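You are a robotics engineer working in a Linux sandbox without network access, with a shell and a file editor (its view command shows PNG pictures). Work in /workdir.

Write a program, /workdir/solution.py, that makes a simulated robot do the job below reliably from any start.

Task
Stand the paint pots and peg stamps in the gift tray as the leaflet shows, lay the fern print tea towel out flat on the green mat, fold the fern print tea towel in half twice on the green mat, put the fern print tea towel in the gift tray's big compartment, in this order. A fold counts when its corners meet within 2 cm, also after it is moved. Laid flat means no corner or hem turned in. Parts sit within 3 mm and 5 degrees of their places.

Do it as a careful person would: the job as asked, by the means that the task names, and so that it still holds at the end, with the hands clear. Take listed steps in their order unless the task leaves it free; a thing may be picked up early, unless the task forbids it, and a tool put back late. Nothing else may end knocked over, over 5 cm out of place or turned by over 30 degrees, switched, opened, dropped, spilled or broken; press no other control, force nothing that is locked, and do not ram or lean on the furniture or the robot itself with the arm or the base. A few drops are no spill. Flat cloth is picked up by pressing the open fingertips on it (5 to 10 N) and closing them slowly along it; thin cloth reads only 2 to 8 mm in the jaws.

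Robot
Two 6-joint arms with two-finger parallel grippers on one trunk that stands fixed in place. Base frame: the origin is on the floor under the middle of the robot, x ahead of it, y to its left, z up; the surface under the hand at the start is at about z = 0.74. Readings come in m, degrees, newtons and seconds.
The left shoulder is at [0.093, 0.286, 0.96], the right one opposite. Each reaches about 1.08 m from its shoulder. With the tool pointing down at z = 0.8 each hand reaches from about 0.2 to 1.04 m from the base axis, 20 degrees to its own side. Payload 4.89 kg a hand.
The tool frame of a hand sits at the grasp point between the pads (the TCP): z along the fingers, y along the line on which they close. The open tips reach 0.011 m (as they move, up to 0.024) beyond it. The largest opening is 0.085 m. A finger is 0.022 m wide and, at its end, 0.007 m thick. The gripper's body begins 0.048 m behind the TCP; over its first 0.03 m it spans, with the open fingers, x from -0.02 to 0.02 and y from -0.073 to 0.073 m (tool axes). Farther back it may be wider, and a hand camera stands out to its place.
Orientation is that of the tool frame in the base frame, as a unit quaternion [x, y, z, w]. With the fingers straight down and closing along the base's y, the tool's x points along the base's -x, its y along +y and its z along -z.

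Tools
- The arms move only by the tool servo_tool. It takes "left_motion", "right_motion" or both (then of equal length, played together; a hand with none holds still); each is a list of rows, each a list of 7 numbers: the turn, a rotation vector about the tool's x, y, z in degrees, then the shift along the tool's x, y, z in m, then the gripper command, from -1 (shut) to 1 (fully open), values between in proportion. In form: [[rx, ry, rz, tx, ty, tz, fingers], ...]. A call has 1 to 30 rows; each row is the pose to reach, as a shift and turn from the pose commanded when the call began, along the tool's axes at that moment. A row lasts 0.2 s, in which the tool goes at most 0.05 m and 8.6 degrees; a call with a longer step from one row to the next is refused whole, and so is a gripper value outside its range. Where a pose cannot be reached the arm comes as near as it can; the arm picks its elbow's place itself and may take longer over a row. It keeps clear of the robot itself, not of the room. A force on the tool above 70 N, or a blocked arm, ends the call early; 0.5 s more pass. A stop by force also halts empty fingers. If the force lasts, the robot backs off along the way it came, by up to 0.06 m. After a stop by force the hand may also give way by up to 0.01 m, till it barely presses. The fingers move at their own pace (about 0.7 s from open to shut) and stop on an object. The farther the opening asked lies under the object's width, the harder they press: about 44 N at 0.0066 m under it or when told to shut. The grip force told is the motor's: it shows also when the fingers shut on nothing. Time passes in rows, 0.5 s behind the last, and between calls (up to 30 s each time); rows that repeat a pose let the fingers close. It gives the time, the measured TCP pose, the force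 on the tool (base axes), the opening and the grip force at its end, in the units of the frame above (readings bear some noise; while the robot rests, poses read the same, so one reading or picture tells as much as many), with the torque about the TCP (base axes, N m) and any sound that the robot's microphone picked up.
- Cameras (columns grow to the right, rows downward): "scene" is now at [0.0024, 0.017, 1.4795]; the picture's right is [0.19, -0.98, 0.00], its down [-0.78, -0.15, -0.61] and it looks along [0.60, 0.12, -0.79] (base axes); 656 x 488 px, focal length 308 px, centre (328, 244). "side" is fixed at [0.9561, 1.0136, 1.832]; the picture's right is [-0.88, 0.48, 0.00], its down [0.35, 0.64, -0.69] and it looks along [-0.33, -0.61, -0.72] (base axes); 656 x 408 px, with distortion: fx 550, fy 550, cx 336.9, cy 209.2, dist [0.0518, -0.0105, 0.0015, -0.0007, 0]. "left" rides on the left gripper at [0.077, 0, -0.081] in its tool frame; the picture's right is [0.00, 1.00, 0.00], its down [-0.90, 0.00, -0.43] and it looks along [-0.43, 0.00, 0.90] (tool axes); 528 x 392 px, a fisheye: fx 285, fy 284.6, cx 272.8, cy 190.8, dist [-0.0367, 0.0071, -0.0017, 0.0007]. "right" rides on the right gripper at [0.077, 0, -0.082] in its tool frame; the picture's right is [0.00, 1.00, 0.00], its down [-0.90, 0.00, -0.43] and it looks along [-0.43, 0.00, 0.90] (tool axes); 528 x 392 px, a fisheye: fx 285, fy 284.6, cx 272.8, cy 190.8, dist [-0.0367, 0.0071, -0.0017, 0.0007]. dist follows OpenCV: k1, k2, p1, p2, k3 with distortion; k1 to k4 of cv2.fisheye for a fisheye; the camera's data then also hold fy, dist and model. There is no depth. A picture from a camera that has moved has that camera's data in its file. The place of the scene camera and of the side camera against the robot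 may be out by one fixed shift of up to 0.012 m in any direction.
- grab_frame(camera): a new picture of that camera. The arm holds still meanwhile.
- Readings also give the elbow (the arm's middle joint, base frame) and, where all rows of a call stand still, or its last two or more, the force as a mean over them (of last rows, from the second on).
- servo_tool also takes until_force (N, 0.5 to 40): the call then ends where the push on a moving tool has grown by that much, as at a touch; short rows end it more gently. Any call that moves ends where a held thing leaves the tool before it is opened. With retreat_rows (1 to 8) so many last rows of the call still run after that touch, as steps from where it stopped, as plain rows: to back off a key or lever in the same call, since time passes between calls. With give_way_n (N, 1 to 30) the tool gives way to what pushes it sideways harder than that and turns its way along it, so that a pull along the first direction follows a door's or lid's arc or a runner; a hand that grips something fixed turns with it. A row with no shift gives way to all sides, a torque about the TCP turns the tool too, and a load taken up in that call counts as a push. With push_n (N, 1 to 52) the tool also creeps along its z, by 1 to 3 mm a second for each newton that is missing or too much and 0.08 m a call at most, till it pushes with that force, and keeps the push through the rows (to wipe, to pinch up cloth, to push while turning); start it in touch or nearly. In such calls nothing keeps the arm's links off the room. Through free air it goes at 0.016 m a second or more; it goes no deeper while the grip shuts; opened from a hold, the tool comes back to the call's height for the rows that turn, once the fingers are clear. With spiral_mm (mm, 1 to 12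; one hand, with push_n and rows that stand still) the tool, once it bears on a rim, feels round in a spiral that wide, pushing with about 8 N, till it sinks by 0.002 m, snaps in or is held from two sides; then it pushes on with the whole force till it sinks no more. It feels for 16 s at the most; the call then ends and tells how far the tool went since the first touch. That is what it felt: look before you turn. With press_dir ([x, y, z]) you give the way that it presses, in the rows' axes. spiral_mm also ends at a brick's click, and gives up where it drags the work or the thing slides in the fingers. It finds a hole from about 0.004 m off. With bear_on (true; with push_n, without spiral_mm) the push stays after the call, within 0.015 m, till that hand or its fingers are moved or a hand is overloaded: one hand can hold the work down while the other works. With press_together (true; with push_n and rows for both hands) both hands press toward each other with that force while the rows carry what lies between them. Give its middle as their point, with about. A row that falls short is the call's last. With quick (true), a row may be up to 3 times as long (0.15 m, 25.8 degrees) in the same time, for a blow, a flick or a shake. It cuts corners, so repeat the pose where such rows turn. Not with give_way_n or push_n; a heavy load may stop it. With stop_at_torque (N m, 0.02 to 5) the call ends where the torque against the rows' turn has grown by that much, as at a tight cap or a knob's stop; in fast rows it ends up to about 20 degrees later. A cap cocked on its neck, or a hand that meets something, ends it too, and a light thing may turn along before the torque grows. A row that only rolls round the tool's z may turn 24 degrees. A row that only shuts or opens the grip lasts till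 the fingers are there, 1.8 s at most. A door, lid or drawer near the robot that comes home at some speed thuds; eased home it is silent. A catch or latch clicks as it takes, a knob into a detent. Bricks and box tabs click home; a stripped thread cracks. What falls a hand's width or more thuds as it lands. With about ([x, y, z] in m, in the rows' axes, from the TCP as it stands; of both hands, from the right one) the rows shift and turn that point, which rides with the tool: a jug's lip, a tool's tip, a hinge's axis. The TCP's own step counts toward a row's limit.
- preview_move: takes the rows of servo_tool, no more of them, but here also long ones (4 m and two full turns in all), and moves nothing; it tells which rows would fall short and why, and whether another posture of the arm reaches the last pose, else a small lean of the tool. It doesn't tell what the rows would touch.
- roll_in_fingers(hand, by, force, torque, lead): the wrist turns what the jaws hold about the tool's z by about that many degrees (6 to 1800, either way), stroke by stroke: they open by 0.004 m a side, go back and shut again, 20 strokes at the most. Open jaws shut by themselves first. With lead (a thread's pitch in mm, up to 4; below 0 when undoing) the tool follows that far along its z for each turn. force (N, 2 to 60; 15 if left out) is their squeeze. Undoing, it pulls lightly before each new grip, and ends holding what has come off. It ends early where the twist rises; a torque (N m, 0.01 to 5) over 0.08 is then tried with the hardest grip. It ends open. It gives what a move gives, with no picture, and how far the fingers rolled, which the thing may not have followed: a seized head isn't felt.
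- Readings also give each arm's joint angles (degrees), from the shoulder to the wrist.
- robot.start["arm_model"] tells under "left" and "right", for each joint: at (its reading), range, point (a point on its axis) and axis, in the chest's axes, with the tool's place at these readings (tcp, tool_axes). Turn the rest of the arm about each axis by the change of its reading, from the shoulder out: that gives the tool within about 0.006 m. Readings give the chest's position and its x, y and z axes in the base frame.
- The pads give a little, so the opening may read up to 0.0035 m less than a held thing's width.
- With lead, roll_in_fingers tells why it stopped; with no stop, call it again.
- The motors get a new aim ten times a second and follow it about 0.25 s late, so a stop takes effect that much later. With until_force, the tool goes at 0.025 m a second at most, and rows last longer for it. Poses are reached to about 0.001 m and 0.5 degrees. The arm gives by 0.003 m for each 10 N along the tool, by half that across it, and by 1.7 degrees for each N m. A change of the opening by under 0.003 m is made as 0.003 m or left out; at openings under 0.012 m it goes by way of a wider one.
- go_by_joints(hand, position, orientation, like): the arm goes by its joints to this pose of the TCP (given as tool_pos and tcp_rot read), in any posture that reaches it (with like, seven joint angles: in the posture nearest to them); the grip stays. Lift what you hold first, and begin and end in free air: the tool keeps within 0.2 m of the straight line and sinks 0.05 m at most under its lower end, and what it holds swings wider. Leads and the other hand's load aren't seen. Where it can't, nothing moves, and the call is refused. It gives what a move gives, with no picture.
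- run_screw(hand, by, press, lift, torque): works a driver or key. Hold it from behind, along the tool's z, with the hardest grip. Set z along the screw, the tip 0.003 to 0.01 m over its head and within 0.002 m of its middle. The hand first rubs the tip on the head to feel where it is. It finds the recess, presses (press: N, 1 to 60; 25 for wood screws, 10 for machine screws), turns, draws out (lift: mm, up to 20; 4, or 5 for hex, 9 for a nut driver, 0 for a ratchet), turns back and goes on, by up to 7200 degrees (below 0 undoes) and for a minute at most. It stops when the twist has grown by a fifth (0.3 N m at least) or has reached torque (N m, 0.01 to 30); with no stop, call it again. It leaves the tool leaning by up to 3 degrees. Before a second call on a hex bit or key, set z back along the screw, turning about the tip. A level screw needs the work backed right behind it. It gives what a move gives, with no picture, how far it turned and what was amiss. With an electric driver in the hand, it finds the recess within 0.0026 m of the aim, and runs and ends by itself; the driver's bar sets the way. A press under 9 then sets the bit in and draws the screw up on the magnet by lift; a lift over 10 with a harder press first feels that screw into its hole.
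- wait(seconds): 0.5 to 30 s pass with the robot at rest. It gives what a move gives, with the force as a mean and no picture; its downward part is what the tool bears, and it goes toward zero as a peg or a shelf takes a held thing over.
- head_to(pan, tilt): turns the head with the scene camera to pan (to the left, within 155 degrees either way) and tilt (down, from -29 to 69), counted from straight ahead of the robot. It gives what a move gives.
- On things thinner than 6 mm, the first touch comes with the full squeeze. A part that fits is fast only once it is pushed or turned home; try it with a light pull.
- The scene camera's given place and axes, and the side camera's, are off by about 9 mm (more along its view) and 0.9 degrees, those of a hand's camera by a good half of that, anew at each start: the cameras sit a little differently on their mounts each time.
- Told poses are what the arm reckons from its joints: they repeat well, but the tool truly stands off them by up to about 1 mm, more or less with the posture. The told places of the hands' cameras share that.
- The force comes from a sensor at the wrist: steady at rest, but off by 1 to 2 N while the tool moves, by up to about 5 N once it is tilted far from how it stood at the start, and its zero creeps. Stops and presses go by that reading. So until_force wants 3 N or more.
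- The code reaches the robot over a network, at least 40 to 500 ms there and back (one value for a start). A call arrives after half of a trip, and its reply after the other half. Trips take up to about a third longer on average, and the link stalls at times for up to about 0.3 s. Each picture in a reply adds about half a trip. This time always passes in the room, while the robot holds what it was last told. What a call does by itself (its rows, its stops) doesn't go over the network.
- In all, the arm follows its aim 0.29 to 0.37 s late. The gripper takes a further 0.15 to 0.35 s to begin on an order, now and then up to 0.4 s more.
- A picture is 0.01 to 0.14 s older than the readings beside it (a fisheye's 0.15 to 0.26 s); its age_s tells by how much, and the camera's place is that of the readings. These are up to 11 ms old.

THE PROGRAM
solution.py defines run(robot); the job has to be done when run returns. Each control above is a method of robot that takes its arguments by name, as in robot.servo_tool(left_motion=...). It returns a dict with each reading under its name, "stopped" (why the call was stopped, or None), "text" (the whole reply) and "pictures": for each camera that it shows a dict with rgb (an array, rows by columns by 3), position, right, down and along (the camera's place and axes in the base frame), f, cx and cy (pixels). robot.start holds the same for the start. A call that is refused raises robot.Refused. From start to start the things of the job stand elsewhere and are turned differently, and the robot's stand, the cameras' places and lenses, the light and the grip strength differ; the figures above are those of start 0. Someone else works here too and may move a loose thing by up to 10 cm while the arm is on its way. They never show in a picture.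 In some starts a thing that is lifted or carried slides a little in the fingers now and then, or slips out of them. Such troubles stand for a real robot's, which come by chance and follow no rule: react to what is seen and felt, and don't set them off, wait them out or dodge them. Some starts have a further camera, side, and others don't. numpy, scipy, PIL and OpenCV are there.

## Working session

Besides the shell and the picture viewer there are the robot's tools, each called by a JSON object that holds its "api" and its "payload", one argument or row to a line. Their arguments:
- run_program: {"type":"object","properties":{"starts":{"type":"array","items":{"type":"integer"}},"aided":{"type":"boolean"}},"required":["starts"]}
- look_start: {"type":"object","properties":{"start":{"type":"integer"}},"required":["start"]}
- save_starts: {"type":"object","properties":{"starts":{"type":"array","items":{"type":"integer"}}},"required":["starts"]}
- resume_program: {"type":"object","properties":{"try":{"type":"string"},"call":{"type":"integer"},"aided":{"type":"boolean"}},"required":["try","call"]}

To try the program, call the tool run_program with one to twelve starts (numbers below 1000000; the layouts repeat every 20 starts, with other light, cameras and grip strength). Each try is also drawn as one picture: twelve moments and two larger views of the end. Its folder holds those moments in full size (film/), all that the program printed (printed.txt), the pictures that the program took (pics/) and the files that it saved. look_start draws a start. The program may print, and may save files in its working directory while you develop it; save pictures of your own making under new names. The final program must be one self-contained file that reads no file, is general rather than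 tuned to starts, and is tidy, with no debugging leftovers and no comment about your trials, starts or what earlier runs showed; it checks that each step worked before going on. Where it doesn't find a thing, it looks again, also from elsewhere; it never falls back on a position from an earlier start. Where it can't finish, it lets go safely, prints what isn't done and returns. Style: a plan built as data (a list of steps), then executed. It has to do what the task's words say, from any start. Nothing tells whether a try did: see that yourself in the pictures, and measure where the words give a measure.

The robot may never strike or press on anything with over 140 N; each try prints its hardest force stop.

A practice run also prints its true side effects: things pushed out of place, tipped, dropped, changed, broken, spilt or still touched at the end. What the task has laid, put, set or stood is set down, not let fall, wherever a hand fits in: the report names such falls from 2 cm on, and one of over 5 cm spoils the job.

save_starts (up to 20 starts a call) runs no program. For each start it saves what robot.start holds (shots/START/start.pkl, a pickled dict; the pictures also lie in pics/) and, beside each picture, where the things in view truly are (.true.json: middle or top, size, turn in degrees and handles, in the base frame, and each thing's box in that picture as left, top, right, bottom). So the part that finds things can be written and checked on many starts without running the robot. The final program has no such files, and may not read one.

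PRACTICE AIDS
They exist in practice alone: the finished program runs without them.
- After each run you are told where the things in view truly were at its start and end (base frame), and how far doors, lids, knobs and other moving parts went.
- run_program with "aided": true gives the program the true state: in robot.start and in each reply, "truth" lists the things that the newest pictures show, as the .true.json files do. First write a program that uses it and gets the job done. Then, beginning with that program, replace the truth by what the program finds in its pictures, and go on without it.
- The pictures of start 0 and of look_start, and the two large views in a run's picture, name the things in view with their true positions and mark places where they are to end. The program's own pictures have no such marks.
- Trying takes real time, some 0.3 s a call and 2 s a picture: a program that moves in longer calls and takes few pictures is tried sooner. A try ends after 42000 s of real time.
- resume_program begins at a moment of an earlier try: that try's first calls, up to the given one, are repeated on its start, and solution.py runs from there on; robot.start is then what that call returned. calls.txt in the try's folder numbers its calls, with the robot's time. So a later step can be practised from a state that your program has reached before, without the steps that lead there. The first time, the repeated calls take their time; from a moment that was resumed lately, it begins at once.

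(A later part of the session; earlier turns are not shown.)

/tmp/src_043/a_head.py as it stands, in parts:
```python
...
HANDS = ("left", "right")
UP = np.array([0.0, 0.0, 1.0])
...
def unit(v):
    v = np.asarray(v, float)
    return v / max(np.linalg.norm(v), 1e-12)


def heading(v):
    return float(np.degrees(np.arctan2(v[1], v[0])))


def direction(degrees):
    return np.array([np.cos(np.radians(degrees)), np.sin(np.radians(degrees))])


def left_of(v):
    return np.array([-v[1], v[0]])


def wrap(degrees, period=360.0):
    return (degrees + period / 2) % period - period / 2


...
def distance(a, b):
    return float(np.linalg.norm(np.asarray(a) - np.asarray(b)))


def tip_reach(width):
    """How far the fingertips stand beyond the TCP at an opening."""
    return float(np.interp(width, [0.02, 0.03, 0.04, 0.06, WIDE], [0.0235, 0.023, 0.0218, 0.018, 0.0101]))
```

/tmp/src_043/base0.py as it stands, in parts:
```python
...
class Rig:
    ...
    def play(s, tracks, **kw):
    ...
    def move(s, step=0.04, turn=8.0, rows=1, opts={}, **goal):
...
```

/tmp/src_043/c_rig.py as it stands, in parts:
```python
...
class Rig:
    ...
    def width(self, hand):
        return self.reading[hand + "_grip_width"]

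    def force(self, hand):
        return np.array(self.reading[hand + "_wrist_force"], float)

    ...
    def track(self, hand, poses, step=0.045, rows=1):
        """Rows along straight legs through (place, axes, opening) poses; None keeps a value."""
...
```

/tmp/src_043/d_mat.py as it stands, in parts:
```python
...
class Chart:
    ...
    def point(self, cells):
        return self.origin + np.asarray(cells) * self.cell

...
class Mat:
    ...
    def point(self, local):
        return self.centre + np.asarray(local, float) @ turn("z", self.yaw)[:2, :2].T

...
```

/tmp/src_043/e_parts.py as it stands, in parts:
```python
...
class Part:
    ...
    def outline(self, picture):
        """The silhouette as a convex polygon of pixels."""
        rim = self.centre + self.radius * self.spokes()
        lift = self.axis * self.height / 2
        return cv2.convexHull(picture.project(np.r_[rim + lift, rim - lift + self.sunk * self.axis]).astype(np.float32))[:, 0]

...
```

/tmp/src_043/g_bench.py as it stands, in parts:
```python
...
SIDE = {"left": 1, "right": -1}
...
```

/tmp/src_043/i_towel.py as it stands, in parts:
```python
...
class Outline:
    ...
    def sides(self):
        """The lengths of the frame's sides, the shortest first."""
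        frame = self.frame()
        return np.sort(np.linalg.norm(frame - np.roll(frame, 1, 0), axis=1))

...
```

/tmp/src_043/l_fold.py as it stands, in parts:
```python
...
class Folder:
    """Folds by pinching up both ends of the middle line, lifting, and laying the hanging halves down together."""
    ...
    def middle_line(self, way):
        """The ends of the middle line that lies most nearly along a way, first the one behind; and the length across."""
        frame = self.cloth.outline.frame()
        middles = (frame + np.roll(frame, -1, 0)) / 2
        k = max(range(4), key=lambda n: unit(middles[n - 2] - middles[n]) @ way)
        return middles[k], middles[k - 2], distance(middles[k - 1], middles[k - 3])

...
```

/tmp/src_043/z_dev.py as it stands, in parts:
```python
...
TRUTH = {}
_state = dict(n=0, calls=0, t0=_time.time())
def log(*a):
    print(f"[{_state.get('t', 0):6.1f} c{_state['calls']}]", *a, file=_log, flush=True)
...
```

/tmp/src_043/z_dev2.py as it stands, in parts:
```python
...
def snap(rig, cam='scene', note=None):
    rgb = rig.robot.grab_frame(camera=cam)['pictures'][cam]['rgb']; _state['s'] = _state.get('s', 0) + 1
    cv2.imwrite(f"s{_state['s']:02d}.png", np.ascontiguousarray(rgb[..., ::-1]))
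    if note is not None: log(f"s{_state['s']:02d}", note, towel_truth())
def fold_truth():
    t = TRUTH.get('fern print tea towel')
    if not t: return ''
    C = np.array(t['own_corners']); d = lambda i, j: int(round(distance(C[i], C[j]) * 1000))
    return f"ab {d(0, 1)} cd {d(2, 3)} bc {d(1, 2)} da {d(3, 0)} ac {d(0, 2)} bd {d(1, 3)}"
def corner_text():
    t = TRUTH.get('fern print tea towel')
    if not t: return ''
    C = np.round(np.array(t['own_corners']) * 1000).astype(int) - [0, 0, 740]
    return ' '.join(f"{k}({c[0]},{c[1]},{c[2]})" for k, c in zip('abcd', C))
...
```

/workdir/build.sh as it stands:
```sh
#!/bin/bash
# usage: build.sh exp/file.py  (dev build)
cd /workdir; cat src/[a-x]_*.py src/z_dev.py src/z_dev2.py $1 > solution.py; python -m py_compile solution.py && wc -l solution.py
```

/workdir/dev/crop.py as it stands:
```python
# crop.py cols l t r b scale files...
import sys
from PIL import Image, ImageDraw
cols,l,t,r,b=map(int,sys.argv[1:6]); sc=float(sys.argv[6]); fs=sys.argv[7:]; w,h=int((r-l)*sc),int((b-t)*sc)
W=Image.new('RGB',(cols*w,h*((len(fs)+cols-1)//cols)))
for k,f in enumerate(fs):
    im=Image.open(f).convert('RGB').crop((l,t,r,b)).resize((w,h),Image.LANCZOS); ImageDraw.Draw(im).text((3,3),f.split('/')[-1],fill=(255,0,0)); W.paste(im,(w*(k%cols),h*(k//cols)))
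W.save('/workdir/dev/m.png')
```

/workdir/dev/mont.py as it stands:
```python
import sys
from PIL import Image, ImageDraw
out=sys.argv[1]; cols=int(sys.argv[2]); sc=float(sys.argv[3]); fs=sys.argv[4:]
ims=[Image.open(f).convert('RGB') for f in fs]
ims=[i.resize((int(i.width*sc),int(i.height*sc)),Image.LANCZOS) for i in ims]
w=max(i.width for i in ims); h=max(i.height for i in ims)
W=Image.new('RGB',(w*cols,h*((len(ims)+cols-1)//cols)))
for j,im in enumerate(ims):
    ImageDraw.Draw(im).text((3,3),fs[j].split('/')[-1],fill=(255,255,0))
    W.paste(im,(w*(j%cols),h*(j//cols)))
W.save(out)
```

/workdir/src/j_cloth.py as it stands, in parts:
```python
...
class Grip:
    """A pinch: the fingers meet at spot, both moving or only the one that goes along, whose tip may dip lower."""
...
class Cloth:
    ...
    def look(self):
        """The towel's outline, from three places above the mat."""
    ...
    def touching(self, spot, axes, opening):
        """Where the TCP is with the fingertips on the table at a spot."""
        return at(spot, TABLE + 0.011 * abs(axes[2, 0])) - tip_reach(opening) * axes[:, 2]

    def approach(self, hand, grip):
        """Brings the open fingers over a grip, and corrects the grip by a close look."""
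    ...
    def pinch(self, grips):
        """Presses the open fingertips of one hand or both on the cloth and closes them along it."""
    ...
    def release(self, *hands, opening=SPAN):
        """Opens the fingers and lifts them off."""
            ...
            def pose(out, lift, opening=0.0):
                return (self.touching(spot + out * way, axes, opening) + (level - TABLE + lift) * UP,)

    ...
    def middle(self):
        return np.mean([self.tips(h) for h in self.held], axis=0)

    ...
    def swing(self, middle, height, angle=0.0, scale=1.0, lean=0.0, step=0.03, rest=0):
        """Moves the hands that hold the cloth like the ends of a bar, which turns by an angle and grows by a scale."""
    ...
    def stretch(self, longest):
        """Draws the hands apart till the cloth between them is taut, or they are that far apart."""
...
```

View /workdir/dev/m.png

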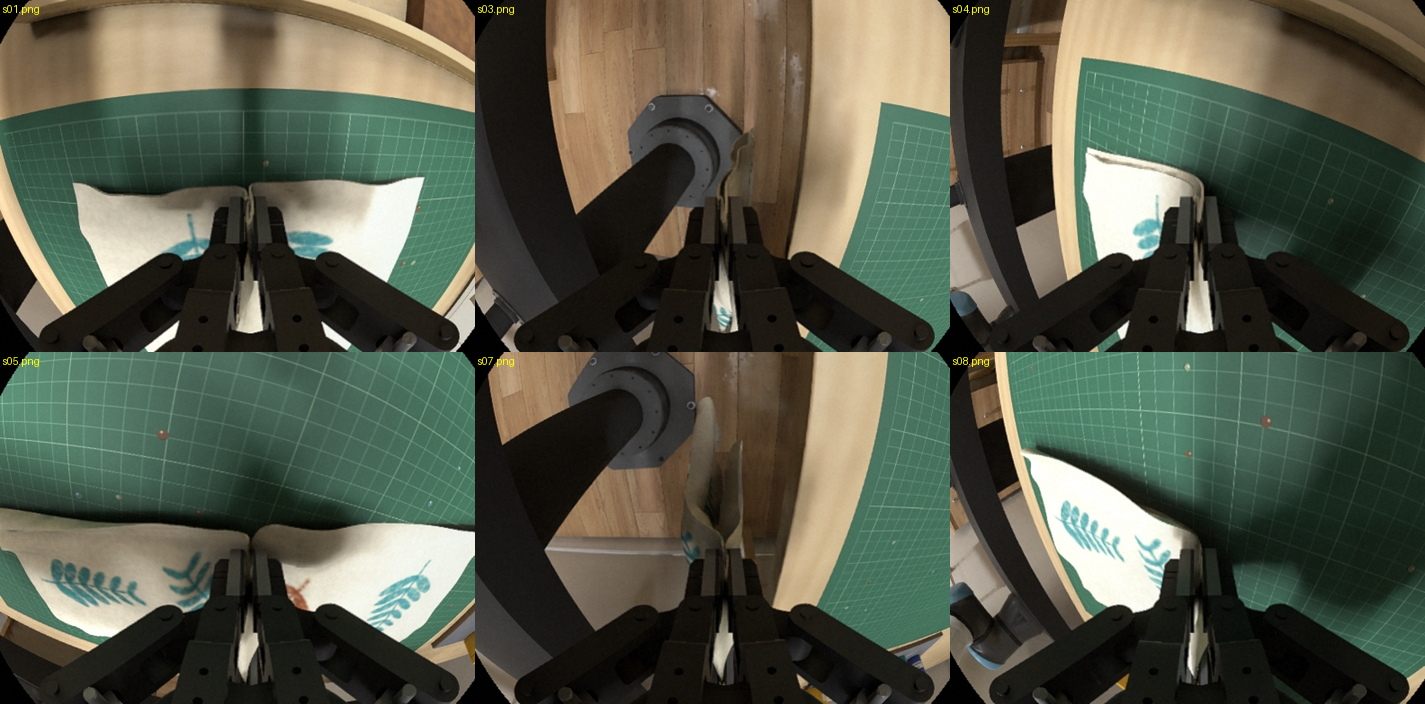

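View /workdir/dev/m2.png

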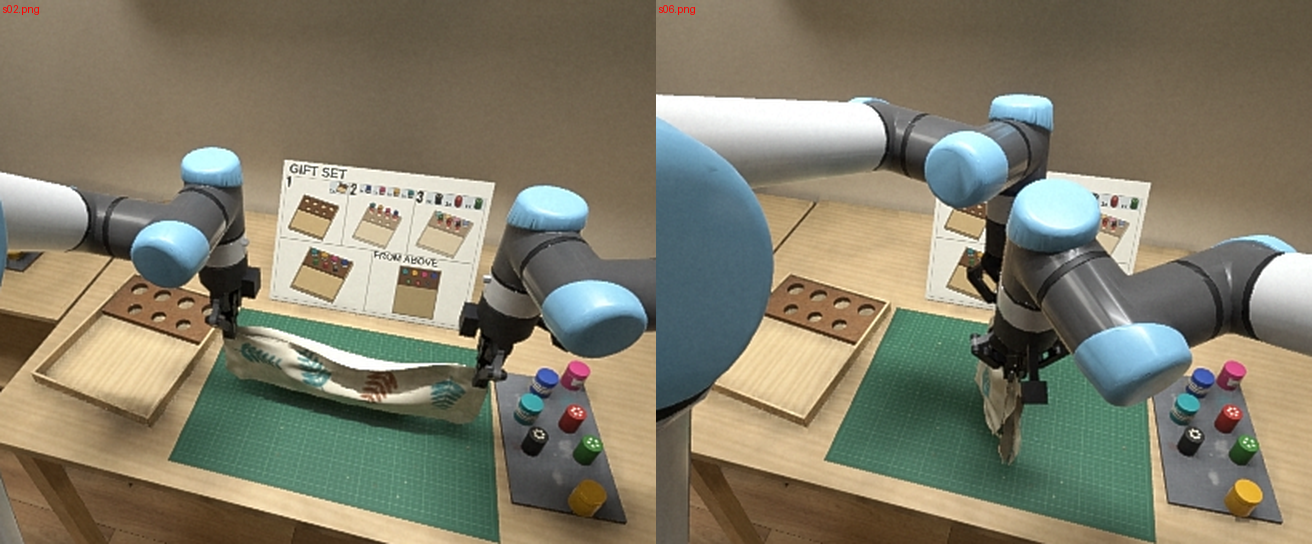

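```bash
cd /workdir; cat dev/x.sh dev/l.sh; cat > exp/r14.py <<'EOF'
def legs(rig, what, hands, cam=None):
    snap(rig, cam or hands[0]); C = np.array(TRUTH['fern print tea towel']['own_corners']); txt = ''
    tips = {h: rig.pose(h)[0] + tip_reach(rig.width(h)) * rig.pose(h)[1][:, 2] for h in hands}
    bar = unit(tips['left'] - tips['right']) if len(hands) > 1 else rig.pose(hands[0])[1][:, 0]
    d = (C - np.mean(list(tips.values()), 0)) * 1000; out = d @ bar; leg = np.linalg.norm(d - np.outer(out, bar), axis=1)
    log(f"s{_state['s']:02d}", what, [round(rig.width(h) * 1000, 1) for h in hands], ' '.join(f"{'abcd'[k]}{leg[k]:.0f}/{out[k]:.0f}" for k in range(4)))
def comb(cloth, depth, end, angle, after=0.0, aside=0.0, extra=0.015, lean=-30):
    mat = cloth.bench.mat; edge = -mat.half[0] - 0.03; hands = sorted(cloth.held)
    if len(hands) > 1:
        spread = cloth.spread()
        cloth.swing(cloth.middle(), 0.03); cloth.stretch(spread + extra); legs(cloth.rig, 'taut', hands)
    cloth.swing(cloth.middle(), depth + 0.04, rest=2); legs(cloth.rig, 'hung', hands, 'scene')
    if abs(angle) > 20: cloth.swing(cloth.middle(), depth + 0.04, angle); angle = 0.0
    cloth.swing(mat.point([edge - 0.05, aside]), depth + 0.04, angle)
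    cloth.swing(mat.point([edge - 0.05, aside]), 0.025, rest=2); legs(cloth.rig, 'beyond', hands)
    cloth.swing(mat.point([edge + depth, aside]), 0.018, step=0.015)
    cloth.swing(mat.point([end, aside]), 0.013, after, lean=lean, step=0.015); legs(cloth.rig, 'tail', hands)
    cloth.release(*cloth.held, opening=0.026)
def fold_a(bench, cloth, span=0.085, inset=0.016, after=12, **k):
    rig, mat = bench.rig, bench.mat; f = Folder(cloth); cloth.look()
    right, left, across = f.middle_line(direction(mat.yaw + 90)); along = unit(left - right)
    grips = {hand: Grip(end - SIDE[hand] * inset * along, left_of(along), -SIDE[hand] * along, True, -90.0 * SIDE[hand], span) for hand, end in (("left", left), ("right", right))}
    cloth.pinch(grips); legs(rig, 'shut', HANDS)
    comb(cloth, (across - span) / 2, -0.025, wrap(mat.yaw + 90 - heading(cloth.bar())), after, **k)
    o = cloth.look(); log(fold_truth(), o.sides() * 1000, corner_text())
def hem_line(cloth):
    frame = cloth.outline.frame(); mat = cloth.bench.mat
    k = min(range(4), key=lambda n: (frame[n] + frame[(n + 1) % 4]) @ direction(mat.yaw) if distance(frame[n], frame[(n + 1) % 4]) > 0.3 else 9)
    p, q = frame[k], frame[(k + 1) % 4]; along = left_of(unit(q - p)); near = (p + q) / 2
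    pts = cloth.outline.points - near; sel = (np.abs(pts @ left_of(along)) < 0.04) & (pts @ along > 0.07)
    return near, near + along * np.median(pts[sel] @ along), distance(p, q)
def fold_b(bench, cloth, span=0.085, fresh=True, inset=0.02, pitch=12, **k):
    rig, mat = bench.rig, bench.mat
    if fresh: cloth.look()
    right, left, across = hem_line(cloth); along = unit(left - right); log('line', right * 1000, left * 1000, heading(along), across)
    grips = {hand: Grip(end - SIDE[hand] * inset * along, left_of(along), -SIDE[hand] * along, True, heading(-SIDE[hand] * along), span, pitch=pitch) for hand, end in (("left", left), ("right", right))}
    cloth.pinch(grips); legs(rig, 'shut', HANDS)
    comb(cloth, (across - span) / 2, 0.02, wrap(mat.yaw + 90 - heading(cloth.bar())), 0, -mat.centre[1], **k)
    o = cloth.look(); log(fold_truth(), o.sides() * 1000, corner_text()); print(fold_truth())
def fold_b1(bench, cloth, span=0.085, fresh=True, hand='left', **k):
    rig, mat = bench.rig, bench.mat
    if fresh: cloth.look()
    right, left, across = hem_line(cloth); along = unit(left - right); log('line', right * 1000, left * 1000, heading(along), across)
    cloth.pinch({hand: Grip((left + right) / 2, left_of(along), along, True, heading(along), span)}); legs(rig, 'shut', [hand])
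    comb(cloth, (across - span) / 2, 0.02, wrap(mat.yaw - 90 * SIDE[hand] - heading(along)), 0, 0.0, **k)
    o = cloth.look(); log(fold_truth(), o.sides() * 1000, corner_text()); print(fold_truth())
EOF
dev/x.sh r14 'name, bench, rig, cloth = resumed(robot); fold_a(bench, cloth, span=0.07, extra=0.025); fold_b(bench, cloth, fresh=False, extra=0.008)'
```

```text
#!/bin/bash
# x.sh file 'call text' : build a resume experiment
cd /workdir; (cat exp/res.py exp/$1.py; printf '@guarded\ndef run(robot):\n    %s\n' "$2") > exp/_r.py; ./build.sh exp/_r.py
#!/bin/bash
# l.sh [n] : logs of the last n runs
cd /workdir; for d in $(ls -d runs/* | tail -${1:-1}); do echo "== $d"; grep -v -e "pic p" -e "shift" -e resumed $d/log.txt | cut -c1-${2:-170} | sed 's/^\[ *[0-9.]* /[/'; done
2025 solution.py
```

{"api": "resume_program", "payload": {
  "try": "032_start0",
  "call": 141,
  "aided": true
}}

```text
start 0: the program ran to its end; ended at 421 s after 73 calls; force stops 0; side effects: none; picture: runs/045_start0/film.png
truly, at the start (base frame, m): gift tray middle [0.612, 0.49, 0.754], turned -98.0 degrees; teal fabric paint pot middle [0.612, -0.24, 0.771], turned -87.0 degrees; yellow fabric paint pot middle [0.47, -0.307, 0.771], turned 51.0 degrees; pink fabric paint pot middle [0.711, -0.329, 0.771], turned -5.0 degrees; blue fabric paint pot middle [0.679, -0.273, 0.771], turned -115.0 degrees; green peg stamp middle [0.555, -0.323, 0.771], turned 93.0 degrees; red peg stamp middle [0.611, -0.309, 0.771], turned 152.0 degrees; black peg stamp middle [0.55, -0.244, 0.771], turned 173.0 degrees; fern print tea towel middle [0.574, -0.001, 0.761], its own corners [[0.685, 0.059, 0.75], [0.612, -0.033, 0.741], [0.479, -0.048, 0.741], [0.48, 0.116, 0.744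]], 24% lying open; green mat top [0.575, 0.07, 0.74], turned -90.0 degrees; gift tray's big compartment top [0.552, 0.498, 0.745], turned -98.0 degrees; small parts board middle [0.584, -0.282, 0.744], turned -87.0 degrees; gift set leaflet middle [0.902, 0.068, 0.873], turned -89.0 degrees
truly, at the end (base frame, m): gift tray middle [0.612, 0.49, 0.754], turned -98.0 degrees; teal fabric paint pot middle [0.612, -0.24, 0.771], turned -87.0 degrees; yellow fabric paint pot middle [0.47, -0.307, 0.771], turned 51.0 degrees; pink fabric paint pot middle [0.711, -0.329, 0.771], turned -5.0 degrees; blue fabric paint pot middle [0.679, -0.273, 0.771], turned -115.0 degrees; green peg stamp middle [0.555, -0.323, 0.771], turned 93.0 degrees; red peg stamp middle [0.611, -0.309, 0.771], turned 152.0 degrees; black peg stamp middle [0.55, -0.244, 0.771], turned 173.0 degrees; fern print tea towel middle [0.52, -0.008, 0.746], its own corners [[0.434, -0.08, 0.741], [0.425, -0.088, 0.741], [0.41, -0.079, 0.741], [0.42, -0.077, 0.741]], 25% lying open; green mat top [0.575, 0.07, 0.74], turned -90.0 degrees; gift tray's big compartment top [0.552, 0.498, 0.745], turned -98.0 degrees; small parts board middle [0.584, -0.282, 0.744], turned -87.0 degrees; gift set leaflet middle [0.902, 0.068, 0.873], turned -89.0 degrees
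ab 12 cd 10 bc 17 da 14 ac 24 bd 12
t 420.5 real 434
```

```bash
cd /workdir; dev/l.sh
```

```text
== runs/045_start0
[c6] o01 area 0.98 [0.2, 0.6, 0.7, 0.7] [439. 294.] T [[410, -147, 741], [413, 285, 741], [698, 285, 742], [695, -149, 742]] open 0.98 top 0.752 sides [432, 285, 4
[c15] pinch left [557.  268.9] yaw -90 tilt 0 w 0.0025 took 18 b [18, -113, 0]
[c15] pinch right [ 556.1 -130.7] yaw 90 tilt 0 w 0.0025 took 18 a [19, 113, 1]
[c16] s01 shut [2.5, 2.5] a113/-218 b113/217 c113/219 d114/-218
[c18]    stop: stopped in row 5 (right hand): touch  ([0.5571, 0.2752, 0.7902], [-0.1, -2.5, 0.1], 0.0025) ([0.5557, -0.1368, 0.7894], [0.2, 2.5, -0.2], 0.0025)
[c20] stretch 0.399 -> 0.408 of 0.423 [0.0025, 0.0025] ['c [12, 106, 25]', 'a [10, 109, 26]']
[c21] s03 taut [2.5, 2.5] a112/-214 b111/217 c109/216 d113/-215
[c23] s04 hung [2.5, 2.5] a117/-216 b118/216 c116/219 d121/-214
[c26] s05 beyond [2.5, 2.5] a116/-216 b117/216 c115/219 d120/-214
[c29] s06 tail [2.5, 2.5] a116/-217 b117/217 c112/221 d115/-217
[c39] o02 area 0.51 [0.3, 0.5, 0.6, 0.8] [154. 439.] T [[483, -166, 743], [391, 258, 741], [395, 263, 741], [484, -165, 741]] open 0.51 top 0.748 sides [434, 6, 43
[c39] ab 434 cd 437 bc 6 da 2 ac 438 bd 433 [147.7 150.6 436.5 438.2] a(483,-166,3) b(391,258,1) c(395,263,1) d(484,-165,1)
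[c39] line [431.7  45.8] [576.6  77.7] 12.401973452553484 0.4381514007626712
[c48] pinch left [556.4  72.8] yaw -167 tilt 12 w 0.0047 took 23 b [-117, -173, 28]
[c48] pinch right [451.9  50.4] yaw 12 tilt 12 w 0.004 took 23 a [25, -170, -3]
[c49] s07 shut [4.7, 4.0] a170/-75 b172/-70 c177/-66 d172/-75
[c51]    stop: stopped in row 2 (left hand): touch  ([0.5616, 0.0743, 0.7879], [-2.4, -0.6, -0.5], 0.0032) ([0.4464, 0.049, 0.7887], [3.9, 0.8, -0.4], 0.0036)
[c53] stretch 0.105 -> 0.104 of 0.113 [0.0032, 0.0036] ['a [-118, 167, 48]', 'a [25, -167, 18]']
[c54] s09 taut [3.2, 3.6] a169/-73 b172/-72 c178/-66 d173/-74
[c56] s10 hung [3.2, 3.6] a173/-73 b173/-76 c192/-67 d182/-79
[c60] s11 beyond [3.2, 3.6] a173/-72 b178/-71 c194/-62 d185/-75
[c63] s12 tail [3.2, 3.6] a162/-78 b171/-86 c186/-77 d176/-75
[c73] o03 area 0.25 [2.5, 3.2, 4.2, 4.3] [223. 157.] T [[434, -80, 741], [425, -88, 741], [410, -79, 741], [420, -77, 741]] open 0.25 top 0.777 sides [12, 17, 10, 
[c73] ab 12 cd 10 bc 17 da 14 ac 24 bd 12 [142.7 158.4 203.2 226.3] a(434,-80,1) b(425,-88,1) c(410,-79,1) d(420,-77,1)
```

```bash
cd /workdir; R=runs/045_start0; python dev/mont.py dev/m.png 3 0.9 $R/o02.png $R/o03.png $R/p013_left.png $R/s07.png $R/s11.png $R/s12.png
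```

```text
(no output)
```

View /workdir/dev/m.png

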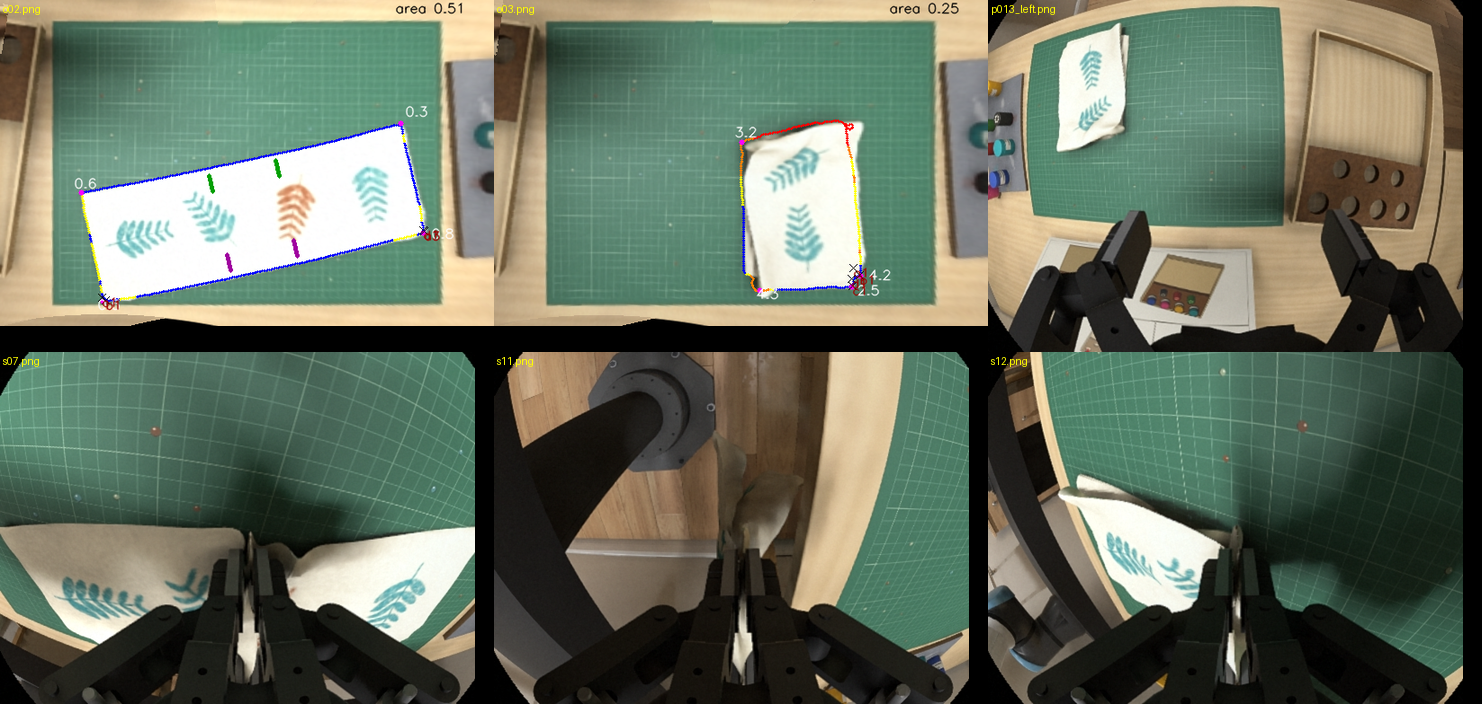

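```bash
cd /workdir; cat dev/mkres.py; sed -n '168,184p' runs/045_start0/calls.txt | cut -c1-150; cat src/g_bench.py
```

```text
# mkres.py run:call ... -> exp/res.py (what a resumed program needs)
import sys, json, pickle, glob, re, os
R={}
old='/workdir/exp/res.json'
if os.path.exists(old): R=json.load(open(old))
for a in sys.argv[1:]:
    run,call=a.split(':'); d='/workdir/runs/'+run
    t=[l.split()[1] for l in open(d+'/calls.txt') if l.split()[0]==call][0]
    s=int(re.search(r'start(\d+)',run).group(1))
    st=pickle.load(open(f'/workdir/shots/{s%20}/start.pkl','rb'))
    o=json.load(open(sorted(glob.glob(d+'/o*.json'))[0]))
    m={h:json.load(open(sorted(glob.glob(d+f'/p*_{h}.json'))[-1])) for h in ('left','right')}
    R[t]=dict(name=a,mat=o['mat'],mount={h:m[h]['mount'] for h in m},balance={h:m[h]['balance'] for h in m},arm_model=st['arm_model'])
json.dump(R,open(old,'w'))
open('/workdir/exp/res.py','w').write('RES = '+repr(R)+'''
def resumed(robot):
    t = robot.start['t']; key = min(RES, key=lambda k: abs(float(k) - t)); R = RES[key]
    spy = Spy(robot); start = dict(robot.start)
    if 'left_tool_pos' not in start: start = dict(robot.wait(seconds=0.5))
    start['arm_model'] = R['arm_model']; spy.start = start
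    bench = Bench(spy); rig = bench.rig; bench.mat = Mat(*R['mat'], TABLE); cloth = Cloth(bench)
    for h in HANDS:
        rig.mount[h] = np.array(R['mount'][h]); rig.balance[h] = np.array(R['balance'][h])
        if rig.width(h) < 0.02: cloth.held.add(h); rig.opening[h] = 0.0
        else: rig.opening[h] = rig.width(h)
    log('resumed', R['name'], t, cloth.held)
    return R['name'], bench, rig, cloth
''')
print({k:v['name'] for k,v in R.items()})
168 337.7 s servo_tool
169 340.4 s servo_tool
170 340.6 s grab_frame
171 342.4 s servo_tool
172 343.9 s servo_tool
173 348.0 s servo_tool
174 349.2 s servo_tool
175 352.5 s servo_tool
176 352.7 s grab_frame
177 354.9 s servo_tool
178 355.1 s grab_frame
179 357.3 s servo_tool
180 357.5 s grab_frame
181 363.5 s servo_tool
182 363.7 s grab_frame
183 366.9 s servo_tool
184 367.2 s grab_frame
# ---------------------------------------------------------------- getting one's bearings

SIDE = {"left": 1, "right": -1}
OTHER = {"left": "right", "right": "left"}
CRUISE = TABLE + 0.15  # a height of the TCP that clears everything on the table


class Bench:
    """The robot at its table, and what it knows of the things on it."""

    def __init__(self, robot):
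        self.rig = Rig(robot)
        self.mat = self.tray = None
        self.loose = {}
        self.packed = []

    def get_bearings(self):
        """Finds the mat, calibrates the hand cameras on its edges and finds the tray."""
        rig, views, mat = self.rig, {h: [] for h in HANDS}, None
        for ahead, aside in ((0.6, 0.33), (0.75, 0.22), (0.5, 0.22)):
            rig.move(rest=1, **{h: ([ahead, SIDE[h] * aside, 1.1], tool(0, -15), WIDE) for h in HANDS})
            for hand in HANDS:
                views[hand].append(rig.picture(hand))
            mat = sight_mat(views["left"] + views["right"])
            if mat is not None and mat.half.min() > 0.16:
                break
        if mat is None:
            raise Trouble("the green mat isn't to be seen")
        for back, aside, height, yaw, pitch in ((0.06, 0.2, 0.24, 0, -15), (0.1, 0.22, 0.17, 80, -10), (0.1, 0.22, 0.17, -80, -10)):
            rig.move(rest=1, **{h: (at(mat.point([-back, SIDE[h] * aside]), TABLE + height), tool(SIDE[h] * yaw, pitch))
                                for h in HANDS})
            for hand in HANDS:
                views[hand].append(rig.picture(hand))
        for hand in HANDS:
            rig.balance[hand] = white_balance(views[hand], mat)
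            for picture in views[hand]:
                picture.balance = rig.balance[hand]
        self.mat, rig.mount, misfit = calibrate(views, mat)
        if misfit > 1.0:
            raise Trouble("the hand cameras don't agree on the mat's edges")
        self.tray = sight_tray(views["left"], self.mat.point([0, 0.4]))

    def parking(self, hand):
        return at(self.mat.point([-0.1, SIDE[hand] * 0.42]), TABLE + 0.24), tool(0, -10)

    def park(self, hand):
        place = self.rig.aim[hand][0]
        if distance(place, self.parking(hand)[0]) > 0.01 and self.rig.go(hand, (at(place, max(place[2], CRUISE)),), self.parking(hand)):
            self.rig.go(hand, self.parking(hand))

    def make_way(self, hand, spot):
        """Parks the other hand if it is near where this one is going."""
        if SIDE[hand] * (spot[1] - self.rig.aim[OTHER[hand]][0][1]) < 0.4:
            self.park(OTHER[hand])

    def travel(self, hand, place, axes, opening=None):
        """Takes a hand up, across and down to a pose."""
        self.make_way(hand, place)
        start, legs = self.rig.aim[hand][0], []
        if distance(start[:2], place[:2]) > 0.04:
            legs += [(at(start, CRUISE),)] * int(start[2] < CRUISE - 0.002)
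            legs += [(at(place, CRUISE), axes, opening)] * int(place[2] < CRUISE - 0.002)
        return self.rig.go(hand, *legs, (place, axes, opening), rest=1)

    def look(self, hand, spot, height=0.26, yaw=0.0):
        """A picture from above a spot on the table, or from as near to it as the hand gets."""
        axes = tool(yaw, -12)
        place = at(np.asarray(spot, float) + 0.05 * direction(yaw), TABLE + height)
        for _ in range(12):
            if self.rig.room(hand, place, axes) > 4:
                break
            place = place + at(0.03 * unit(self.parking(hand)[0][:2] - place[:2]), 0.0)
        self.travel(hand, place, axes, WIDE)
        return self.rig.picture(hand)

    def let_go(self):
        """Sets down whatever the hands hold, opens them and lifts them clear."""
        rig = self.rig
        for hand in HANDS:
            if rig.width(hand) > rig.opening[hand] + 0.001 and rig.opening[hand] < 0.04:
                rig.go(hand, (at(rig.aim[hand][0], TABLE + 0.03),), step=0.005, until_force=5)
            if rig.opening[hand] < 0.05:
                rig.grip(hand, 0.052)
            rig.rise(hand, CRUISE)
```

```bash
cd /workdir; python dev/mkres.py 045_start0:174 | tail -1 | cut -c1-100; dev/x.sh r14 'name, bench, rig, cloth = resumed(robot); fold_b1(bench, cloth, lean=-36)'
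```

```text
{'114.4': '021_start7:56', '243.6': '021_start8:111', '139.2': '021_start4:75', '188.9': '021_start1
2025 solution.py
```

{"api": "resume_program", "payload": {
  "try": "045_start0",
  "call": 174,
  "aided": true
}}

```text
start 0: the program ran to its end; ended at 407 s after 32 calls; force stops 0; side effects: none; picture: runs/046_start0/film.png
truly, at the start (base frame, m): gift tray middle [0.612, 0.49, 0.754], turned -98.0 degrees; teal fabric paint pot middle [0.612, -0.24, 0.771], turned -87.0 degrees; yellow fabric paint pot middle [0.47, -0.307, 0.771], turned 51.0 degrees; pink fabric paint pot middle [0.711, -0.329, 0.771], turned -5.0 degrees; blue fabric paint pot middle [0.679, -0.273, 0.771], turned -115.0 degrees; green peg stamp middle [0.555, -0.323, 0.771], turned 93.0 degrees; red peg stamp middle [0.611, -0.309, 0.771], turned 152.0 degrees; black peg stamp middle [0.55, -0.244, 0.771], turned 173.0 degrees; fern print tea towel middle [0.574, -0.001, 0.761], its own corners [[0.685, 0.059, 0.75], [0.612, -0.033, 0.741], [0.479, -0.048, 0.741], [0.48, 0.116, 0.744]], 24% lying open; green mat top [0.575, 0.07, 0.74], turned -90.0 degrees; gift tray's big compartment top [0.552, 0.498, 0.745], turned -98.0 degrees; small parts board middle [0.584, -0.282, 0.744], turned -87.0 degrees; gift set leaflet middle [0.902, 0.068, 0.873], turned -89.0 degrees
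truly, at the end (base frame, m): gift tray middle [0.612, 0.49, 0.754], turned -98.0 degrees; teal fabric paint pot middle [0.612, -0.24, 0.771], turned -87.0 degrees; yellow fabric paint pot middle [0.47, -0.307, 0.771], turned 51.0 degrees; pink fabric paint pot middle [0.711, -0.329, 0.771], turned -5.0 degrees; blue fabric paint pot middle [0.679, -0.273, 0.771], turned -115.0 degrees; green peg stamp middle [0.555, -0.323, 0.771], turned 93.0 degrees; red peg stamp middle [0.611, -0.309, 0.771], turned 152.0 degrees; black peg stamp middle [0.55, -0.244, 0.771], turned 173.0 degrees; fern print tea towel middle [0.512, 0.068, 0.745], its own corners [[0.409, 0.143, 0.741], [0.408, 0.129, 0.741], [0.393, 0.114, 0.742], [0.407, 0.14, 0.741]], 26% lying open; green mat top [0.575, 0.07, 0.74], turned -90.0 degrees; gift tray's big compartment top [0.552, 0.498, 0.745], turned -98.0 degrees; small parts board middle [0.584, -0.282, 0.744], turned -87.0 degrees; gift set leaflet middle [0.902, 0.068, 0.873], turned -89.0 degrees
ab 14 cd 30 bc 21 da 4 ac 33 bd 11
t 406.2 real 368
```

```bash
cd /workdir; dev/l.sh
```

```text
== runs/046_start0
[c6] o01 area 0.51 [0.2, 0.3, 0.9, 1.0] [154. 440.] T [[483, -166, 743], [391, 258, 741], [395, 263, 741], [484, -165, 741]] open 0.51 top 0.748 sides [434, 6, 437
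[c6] line [431.7  45.8] [576.5  77.6] 12.408726677227255 0.4386902895974333
[c13] pinch left [505.   62.1] yaw 13 tilt 0 w 0.0036 took 16 b [68, 183, 0]
[c14] s01 shut [3.6] a183/72 b183/68 c187/64 d182/71
[c16] s02 hung [3.6] a185/63 b190/48 c208/35 d190/60
[c20] s03 beyond [3.6] a186/60 b189/49 c208/32 d190/58
[c23] s04 tail [3.6] a187/72 b188/58 c203/43 d188/69
[c32] o02 area 0.27 [1.3, 1.9, 3.9, 5.1] [232. 164.] T [[409, 143, 741], [408, 129, 741], [393, 114, 742], [407, 140, 741]] open 0.26 top 0.764 sides [14, 21, 30, 
[c32] ab 14 cd 30 bc 21 da 4 ac 33 bd 11 [145.8 164.1 219.7 219.9] a(409,143,1) b(408,129,1) c(393,114,2) d(407,140,1)
```

```bash
cd /workdir; cat >> exp/r14.py <<'EOF'
def watch(cloth, grips, shares=(0.25, 0.5, 0.7, 0.85, 1.0), press=9.0, cams=('right',)):
    rig = cloth.rig
    for hand in sorted(grips): cloth.approach(hand, grips[hand])
    places = {h: cloth.touching(grip.start, rig.aim[h][1], grip.span) for h, grip in grips.items()}
    rig.move(**{h: (place + 0.02 * UP,) for h, place in places.items()})
    rig.move(step=0.005, options={"until_force": 5}, **{h: (place + 0.003 * UP,) for h, place in places.items()})
    rig.move(rest=1, options={"push_n": press}, **{h: (None,) for h in grips})
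    for share in shares:
        rig.play({h: rig.track(h, [(None, None, g.span * (1 - share))] * 2) for h, g in grips.items()}, push_n=press)
        for cam in cams: legs(rig, f'share {share} F {[round(rig.force(h)[2]) for h in grips]}', sorted(grips), cam)
    for hand, grip in grips.items(): cloth.pitch = grip.pitch
    cloth.held |= set(grips)
def diag(bench, cloth, span=0.085, insets=(0.025, 0.016), pitch=12, **k):
    rig, mat = bench.rig, bench.mat; cloth.look()
    right, left, across = hem_line(cloth); along = unit(left - right)
    grips = {hand: Grip(end - SIDE[hand] * inset * along, left_of(along), -SIDE[hand] * along, True, heading(-SIDE[hand] * along), span, pitch=pitch) for hand, end, inset in zip(HANDS, (left, right), insets)}
    watch(cloth, grips, **k)
    for h in (0.02, 0.08, 0.22): cloth.swing(cloth.middle(), h, rest=2); legs(rig, f'lift {h}', HANDS, 'right')
    rig.robot.wait(seconds=5); legs(rig, 'waited', HANDS, 'right')
EOF
dev/x.sh r14 'name, bench, rig, cloth = resumed(robot); diag(bench, cloth)'
```

```text
2044 solution.py
```

{"api": "resume_program", "payload": {
  "try": "045_start0",
  "call": 174,
  "aided": true
}}

```text
start 0: the program ran to its end; ended at 399 s after 31 calls; force stops 0; side effects: gift towel is still touched; picture: runs/047_start0/film.png
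truly, at the start (base frame, m): gift tray middle [0.612, 0.49, 0.754], turned -98.0 degrees; teal fabric paint pot middle [0.612, -0.24, 0.771], turned -87.0 degrees; yellow fabric paint pot middle [0.47, -0.307, 0.771], turned 51.0 degrees; pink fabric paint pot middle [0.711, -0.329, 0.771], turned -5.0 degrees; blue fabric paint pot middle [0.679, -0.273, 0.771], turned -115.0 degrees; green peg stamp middle [0.555, -0.323, 0.771], turned 93.0 degrees; red peg stamp middle [0.611, -0.309, 0.771], turned 152.0 degrees; black peg stamp middle [0.55, -0.244, 0.771], turned 173.0 degrees; fern print tea towel middle [0.574, -0.001, 0.761], its own corners [[0.685, 0.059, 0.75], [0.612, -0.033, 0.741], [0.479, -0.048, 0.741], [0.48, 0.116, 0.744]], 24% lying open; green mat top [0.575, 0.07, 0.74], turned -90.0 degrees; gift tray's big compartment top [0.552, 0.498, 0.745], turned -98.0 degrees; small parts board middle [0.584, -0.282, 0.744], turned -87.0 degrees; gift set leaflet middle [0.902, 0.068, 0.873], turned -89.0 degrees
truly, at the end (base frame, m): gift tray middle [0.612, 0.49, 0.754], turned -98.0 degrees; teal fabric paint pot middle [0.612, -0.24, 0.771], turned -87.0 degrees; yellow fabric paint pot middle [0.47, -0.307, 0.771], turned 51.0 degrees; pink fabric paint pot middle [0.711, -0.329, 0.771], turned -5.0 degrees; blue fabric paint pot middle [0.679, -0.273, 0.771], turned -115.0 degrees; green peg stamp middle [0.555, -0.323, 0.771], turned 93.0 degrees; red peg stamp middle [0.611, -0.309, 0.771], turned 152.0 degrees; black peg stamp middle [0.55, -0.244, 0.771], turned 173.0 degrees; fern print tea towel middle [0.509, 0.066, 0.886], its own corners [[0.442, 0.04, 0.775], [0.471, 0.063, 0.791], [0.485, 0.064, 0.774], [0.446, 0.044, 0.77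]], 7% lying open; green mat top [0.575, 0.07, 0.74], turned -90.0 degrees; gift tray's big compartment top [0.552, 0.498, 0.745], turned -98.0 degrees; gift set leaflet middle [0.902, 0.068, 0.873], turned -89.0 degrees; small parts board middle [0.584, -0.282, 0.744], turned -87.0 degrees
t 398.3 real 172
```

```bash
cd /workdir; dev/l.sh; R=$(ls -d runs/* | tail -1); python dev/crop.py 3 165 140 385 330 2.2 $R/s0[1-9].png
```

```text
== runs/047_start0
[c6] o01 area 0.51 [0.2, 0.4, 0.5, 0.7] [154. 441.] T [[483, -166, 743], [391, 258, 741], [395, 263, 741], [484, -165, 741]] open 0.51 top 0.748 sides [434, 6, 437
[c15] s01 share 0.25 F [8, 8] [62.3, 64.4] a204/-67 b200/-67 c204/-63 d203/-65
[c17] s02 share 0.5 F [11, 10] [41.2, 41.2] a197/-63 b193/-65 c197/-61 d196/-62
[c19] s03 share 0.7 F [10, 10] [24.3, 23.9] a184/-67 b182/-66 c187/-62 d184/-66
[c21] s04 share 0.85 F [10, 8] [12.0, 12.0] a183/-67 b180/-63 c183/-59 d183/-65
[c23] s05 share 1.0 F [11, 6] [4.0, 4.7] a178/-75 b171/-68 c176/-63 d178/-73
[c25] s06 lift 0.02 [3.6, 4.7] a173/-79 b171/-65 c176/-60 d177/-75
[c27] s07 lift 0.08 [3.6, 4.7] a165/-72 b159/-51 c164/-46 d169/-68
[c29] s08 lift 0.22 [3.6, 4.7] a185/-61 b169/-28 c186/-14 d190/-56
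[c31] s09 waited [3.6, 4.7] a185/-60 b169/-27 c186/-13 d190/-56
```

View /workdir/dev/m.png

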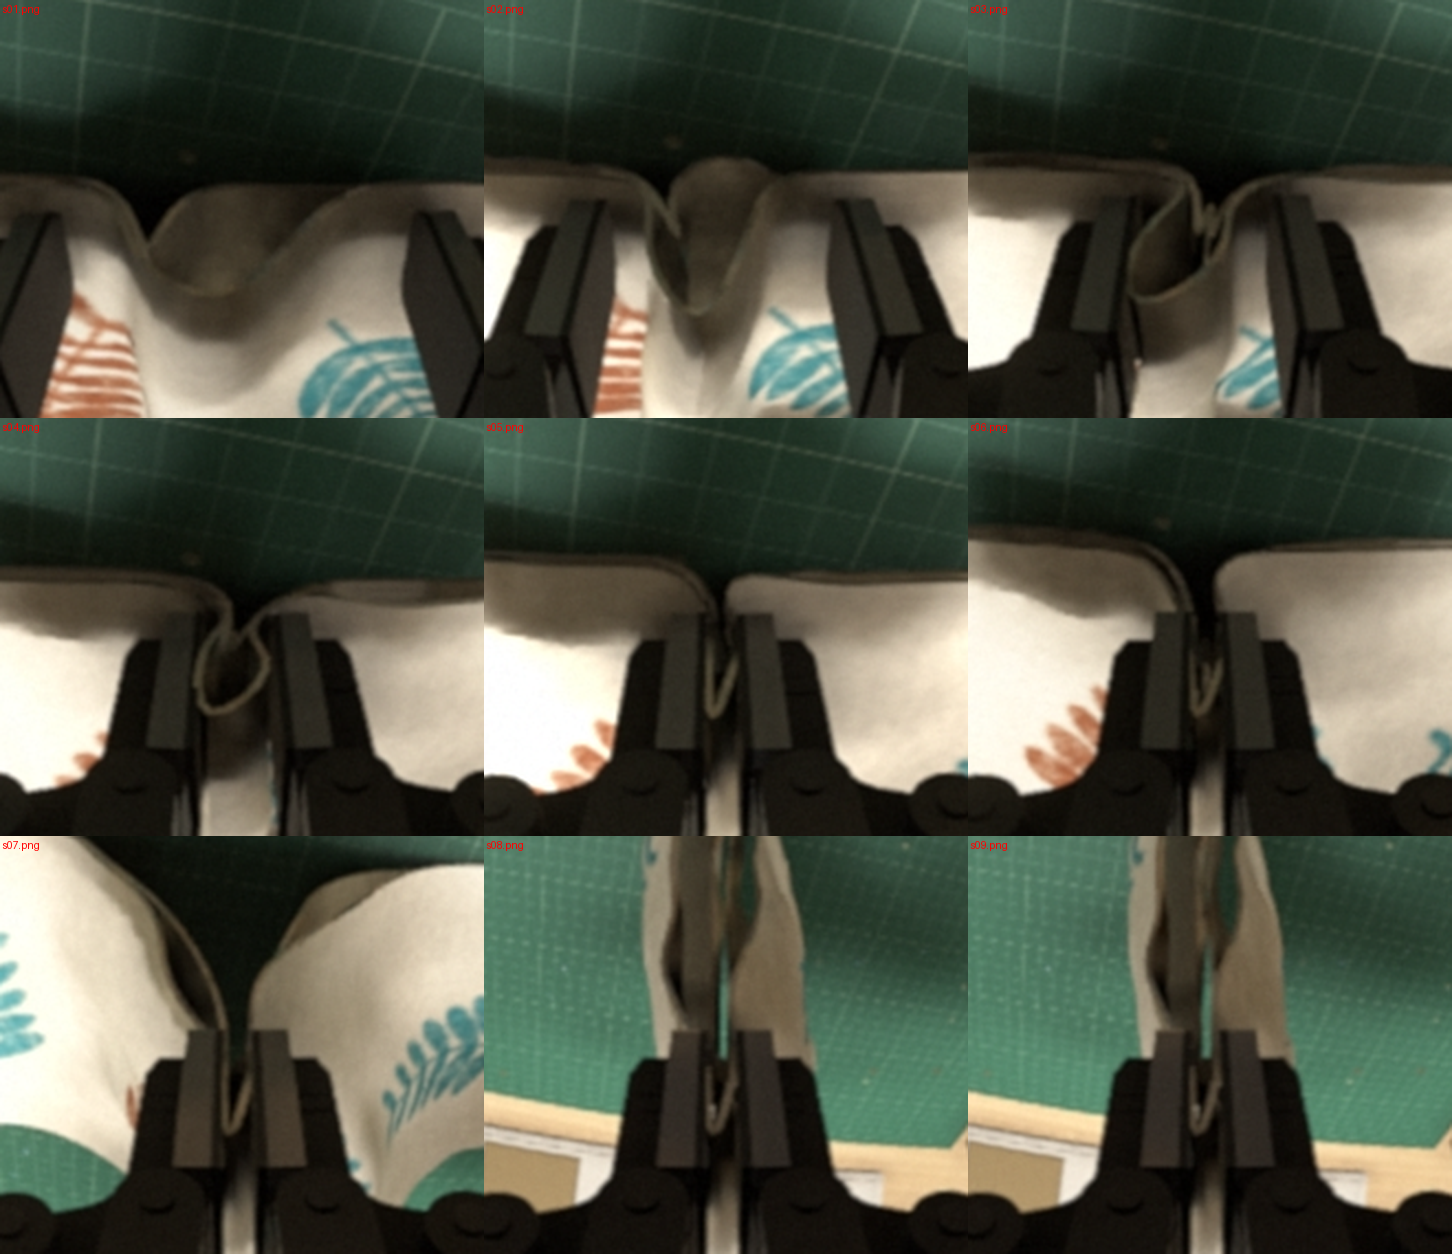

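```bash
cd /workdir; dev/x.sh r14 'name, bench, rig, cloth = resumed(robot); diag(bench, cloth, span=0.042, pitch=8)'
```

```text
2044 solution.py
```

{"api": "resume_program", "payload": {
  "try": "045_start0",
  "call": 174,
  "aided": true
}}

```text
start 0: the program ran to its end; ended at 399 s after 31 calls; force stops 0; side effects: gift towel is still touched; picture: runs/048_start0/film.png
truly, at the start (base frame, m): gift tray middle [0.612, 0.49, 0.754], turned -98.0 degrees; teal fabric paint pot middle [0.612, -0.24, 0.771], turned -87.0 degrees; yellow fabric paint pot middle [0.47, -0.307, 0.771], turned 51.0 degrees; pink fabric paint pot middle [0.711, -0.329, 0.771], turned -5.0 degrees; blue fabric paint pot middle [0.679, -0.273, 0.771], turned -115.0 degrees; green peg stamp middle [0.555, -0.323, 0.771], turned 93.0 degrees; red peg stamp middle [0.611, -0.309, 0.771], turned 152.0 degrees; black peg stamp middle [0.55, -0.244, 0.771], turned 173.0 degrees; fern print tea towel middle [0.574, -0.001, 0.761], its own corners [[0.685, 0.059, 0.75], [0.612, -0.033, 0.741], [0.479, -0.048, 0.741], [0.48, 0.116, 0.744]], 24% lying open; green mat top [0.575, 0.07, 0.74], turned -90.0 degrees; gift tray's big compartment top [0.552, 0.498, 0.745], turned -98.0 degrees; small parts board middle [0.584, -0.282, 0.744], turned -87.0 degrees; gift set leaflet middle [0.902, 0.068, 0.873], turned -89.0 degrees
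truly, at the end (base frame, m): gift tray middle [0.612, 0.49, 0.754], turned -98.0 degrees; teal fabric paint pot middle [0.612, -0.24, 0.771], turned -87.0 degrees; yellow fabric paint pot middle [0.47, -0.307, 0.771], turned 51.0 degrees; pink fabric paint pot middle [0.711, -0.329, 0.771], turned -5.0 degrees; blue fabric paint pot middle [0.679, -0.273, 0.771], turned -115.0 degrees; green peg stamp middle [0.555, -0.323, 0.771], turned 93.0 degrees; red peg stamp middle [0.611, -0.309, 0.771], turned 152.0 degrees; black peg stamp middle [0.55, -0.244, 0.771], turned 173.0 degrees; fern print tea towel middle [0.505, 0.062, 0.86], its own corners [[0.44, 0.047, 0.759], [0.442, 0.05, 0.76], [0.45, 0.054, 0.75], [0.445, 0.047, 0.752]], 5% lying open; green mat top [0.575, 0.07, 0.74], turned -90.0 degrees; gift tray's big compartment top [0.552, 0.498, 0.745], turned -98.0 degrees; gift set leaflet middle [0.902, 0.068, 0.873], turned -89.0 degrees; small parts board middle [0.584, -0.282, 0.744], turned -87.0 degrees
t 398.5 real 190
```

```bash
cd /workdir; dev/l.sh; R=$(ls -d runs/* | tail -1); python dev/crop.py 4 200 160 350 290 2.2 $R/s0[1-8].png
```

```text
== runs/048_start0
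[c6] o01 area 0.51 [0.3, 0.4, 0.7, 0.8] [154. 440.] T [[483, -166, 743], [391, 258, 741], [395, 263, 741], [484, -165, 741]] open 0.51 top 0.748 sides [434, 6, 437
[c15] s01 share 0.25 F [9, 10] [29.6, 30.8] a212/-62 b209/-63 c213/-58 d212/-61
[c17] s02 share 0.5 F [9, 9] [19.9, 21.3] a206/-65 b203/-62 c206/-59 d205/-64
[c19] s03 share 0.7 F [9, 10] [10.1, 11.6] a201/-63 b198/-64 c202/-59 d200/-62
[c21] s04 share 0.85 F [9, 9] [5.5, 6.1] a200/-62 b198/-65 c202/-60 d201/-61
[c23] s05 share 1.0 F [9, 9] [3.6, 6.1] a200/-62 b198/-65 c202/-60 d201/-61
[c25] s06 lift 0.02 [3.6, 6.1] a200/-64 b199/-62 c203/-57 d201/-63
[c27] s07 lift 0.08 [3.6, 6.1] a185/-63 b185/-60 c188/-56 d186/-62
[c29] s08 lift 0.22 [3.6, 6.1] a201/-61 b200/-58 c210/-49 d208/-56
[c31] s09 waited [3.6, 6.1] a201/-60 b200/-58 c210/-49 d208/-55
```

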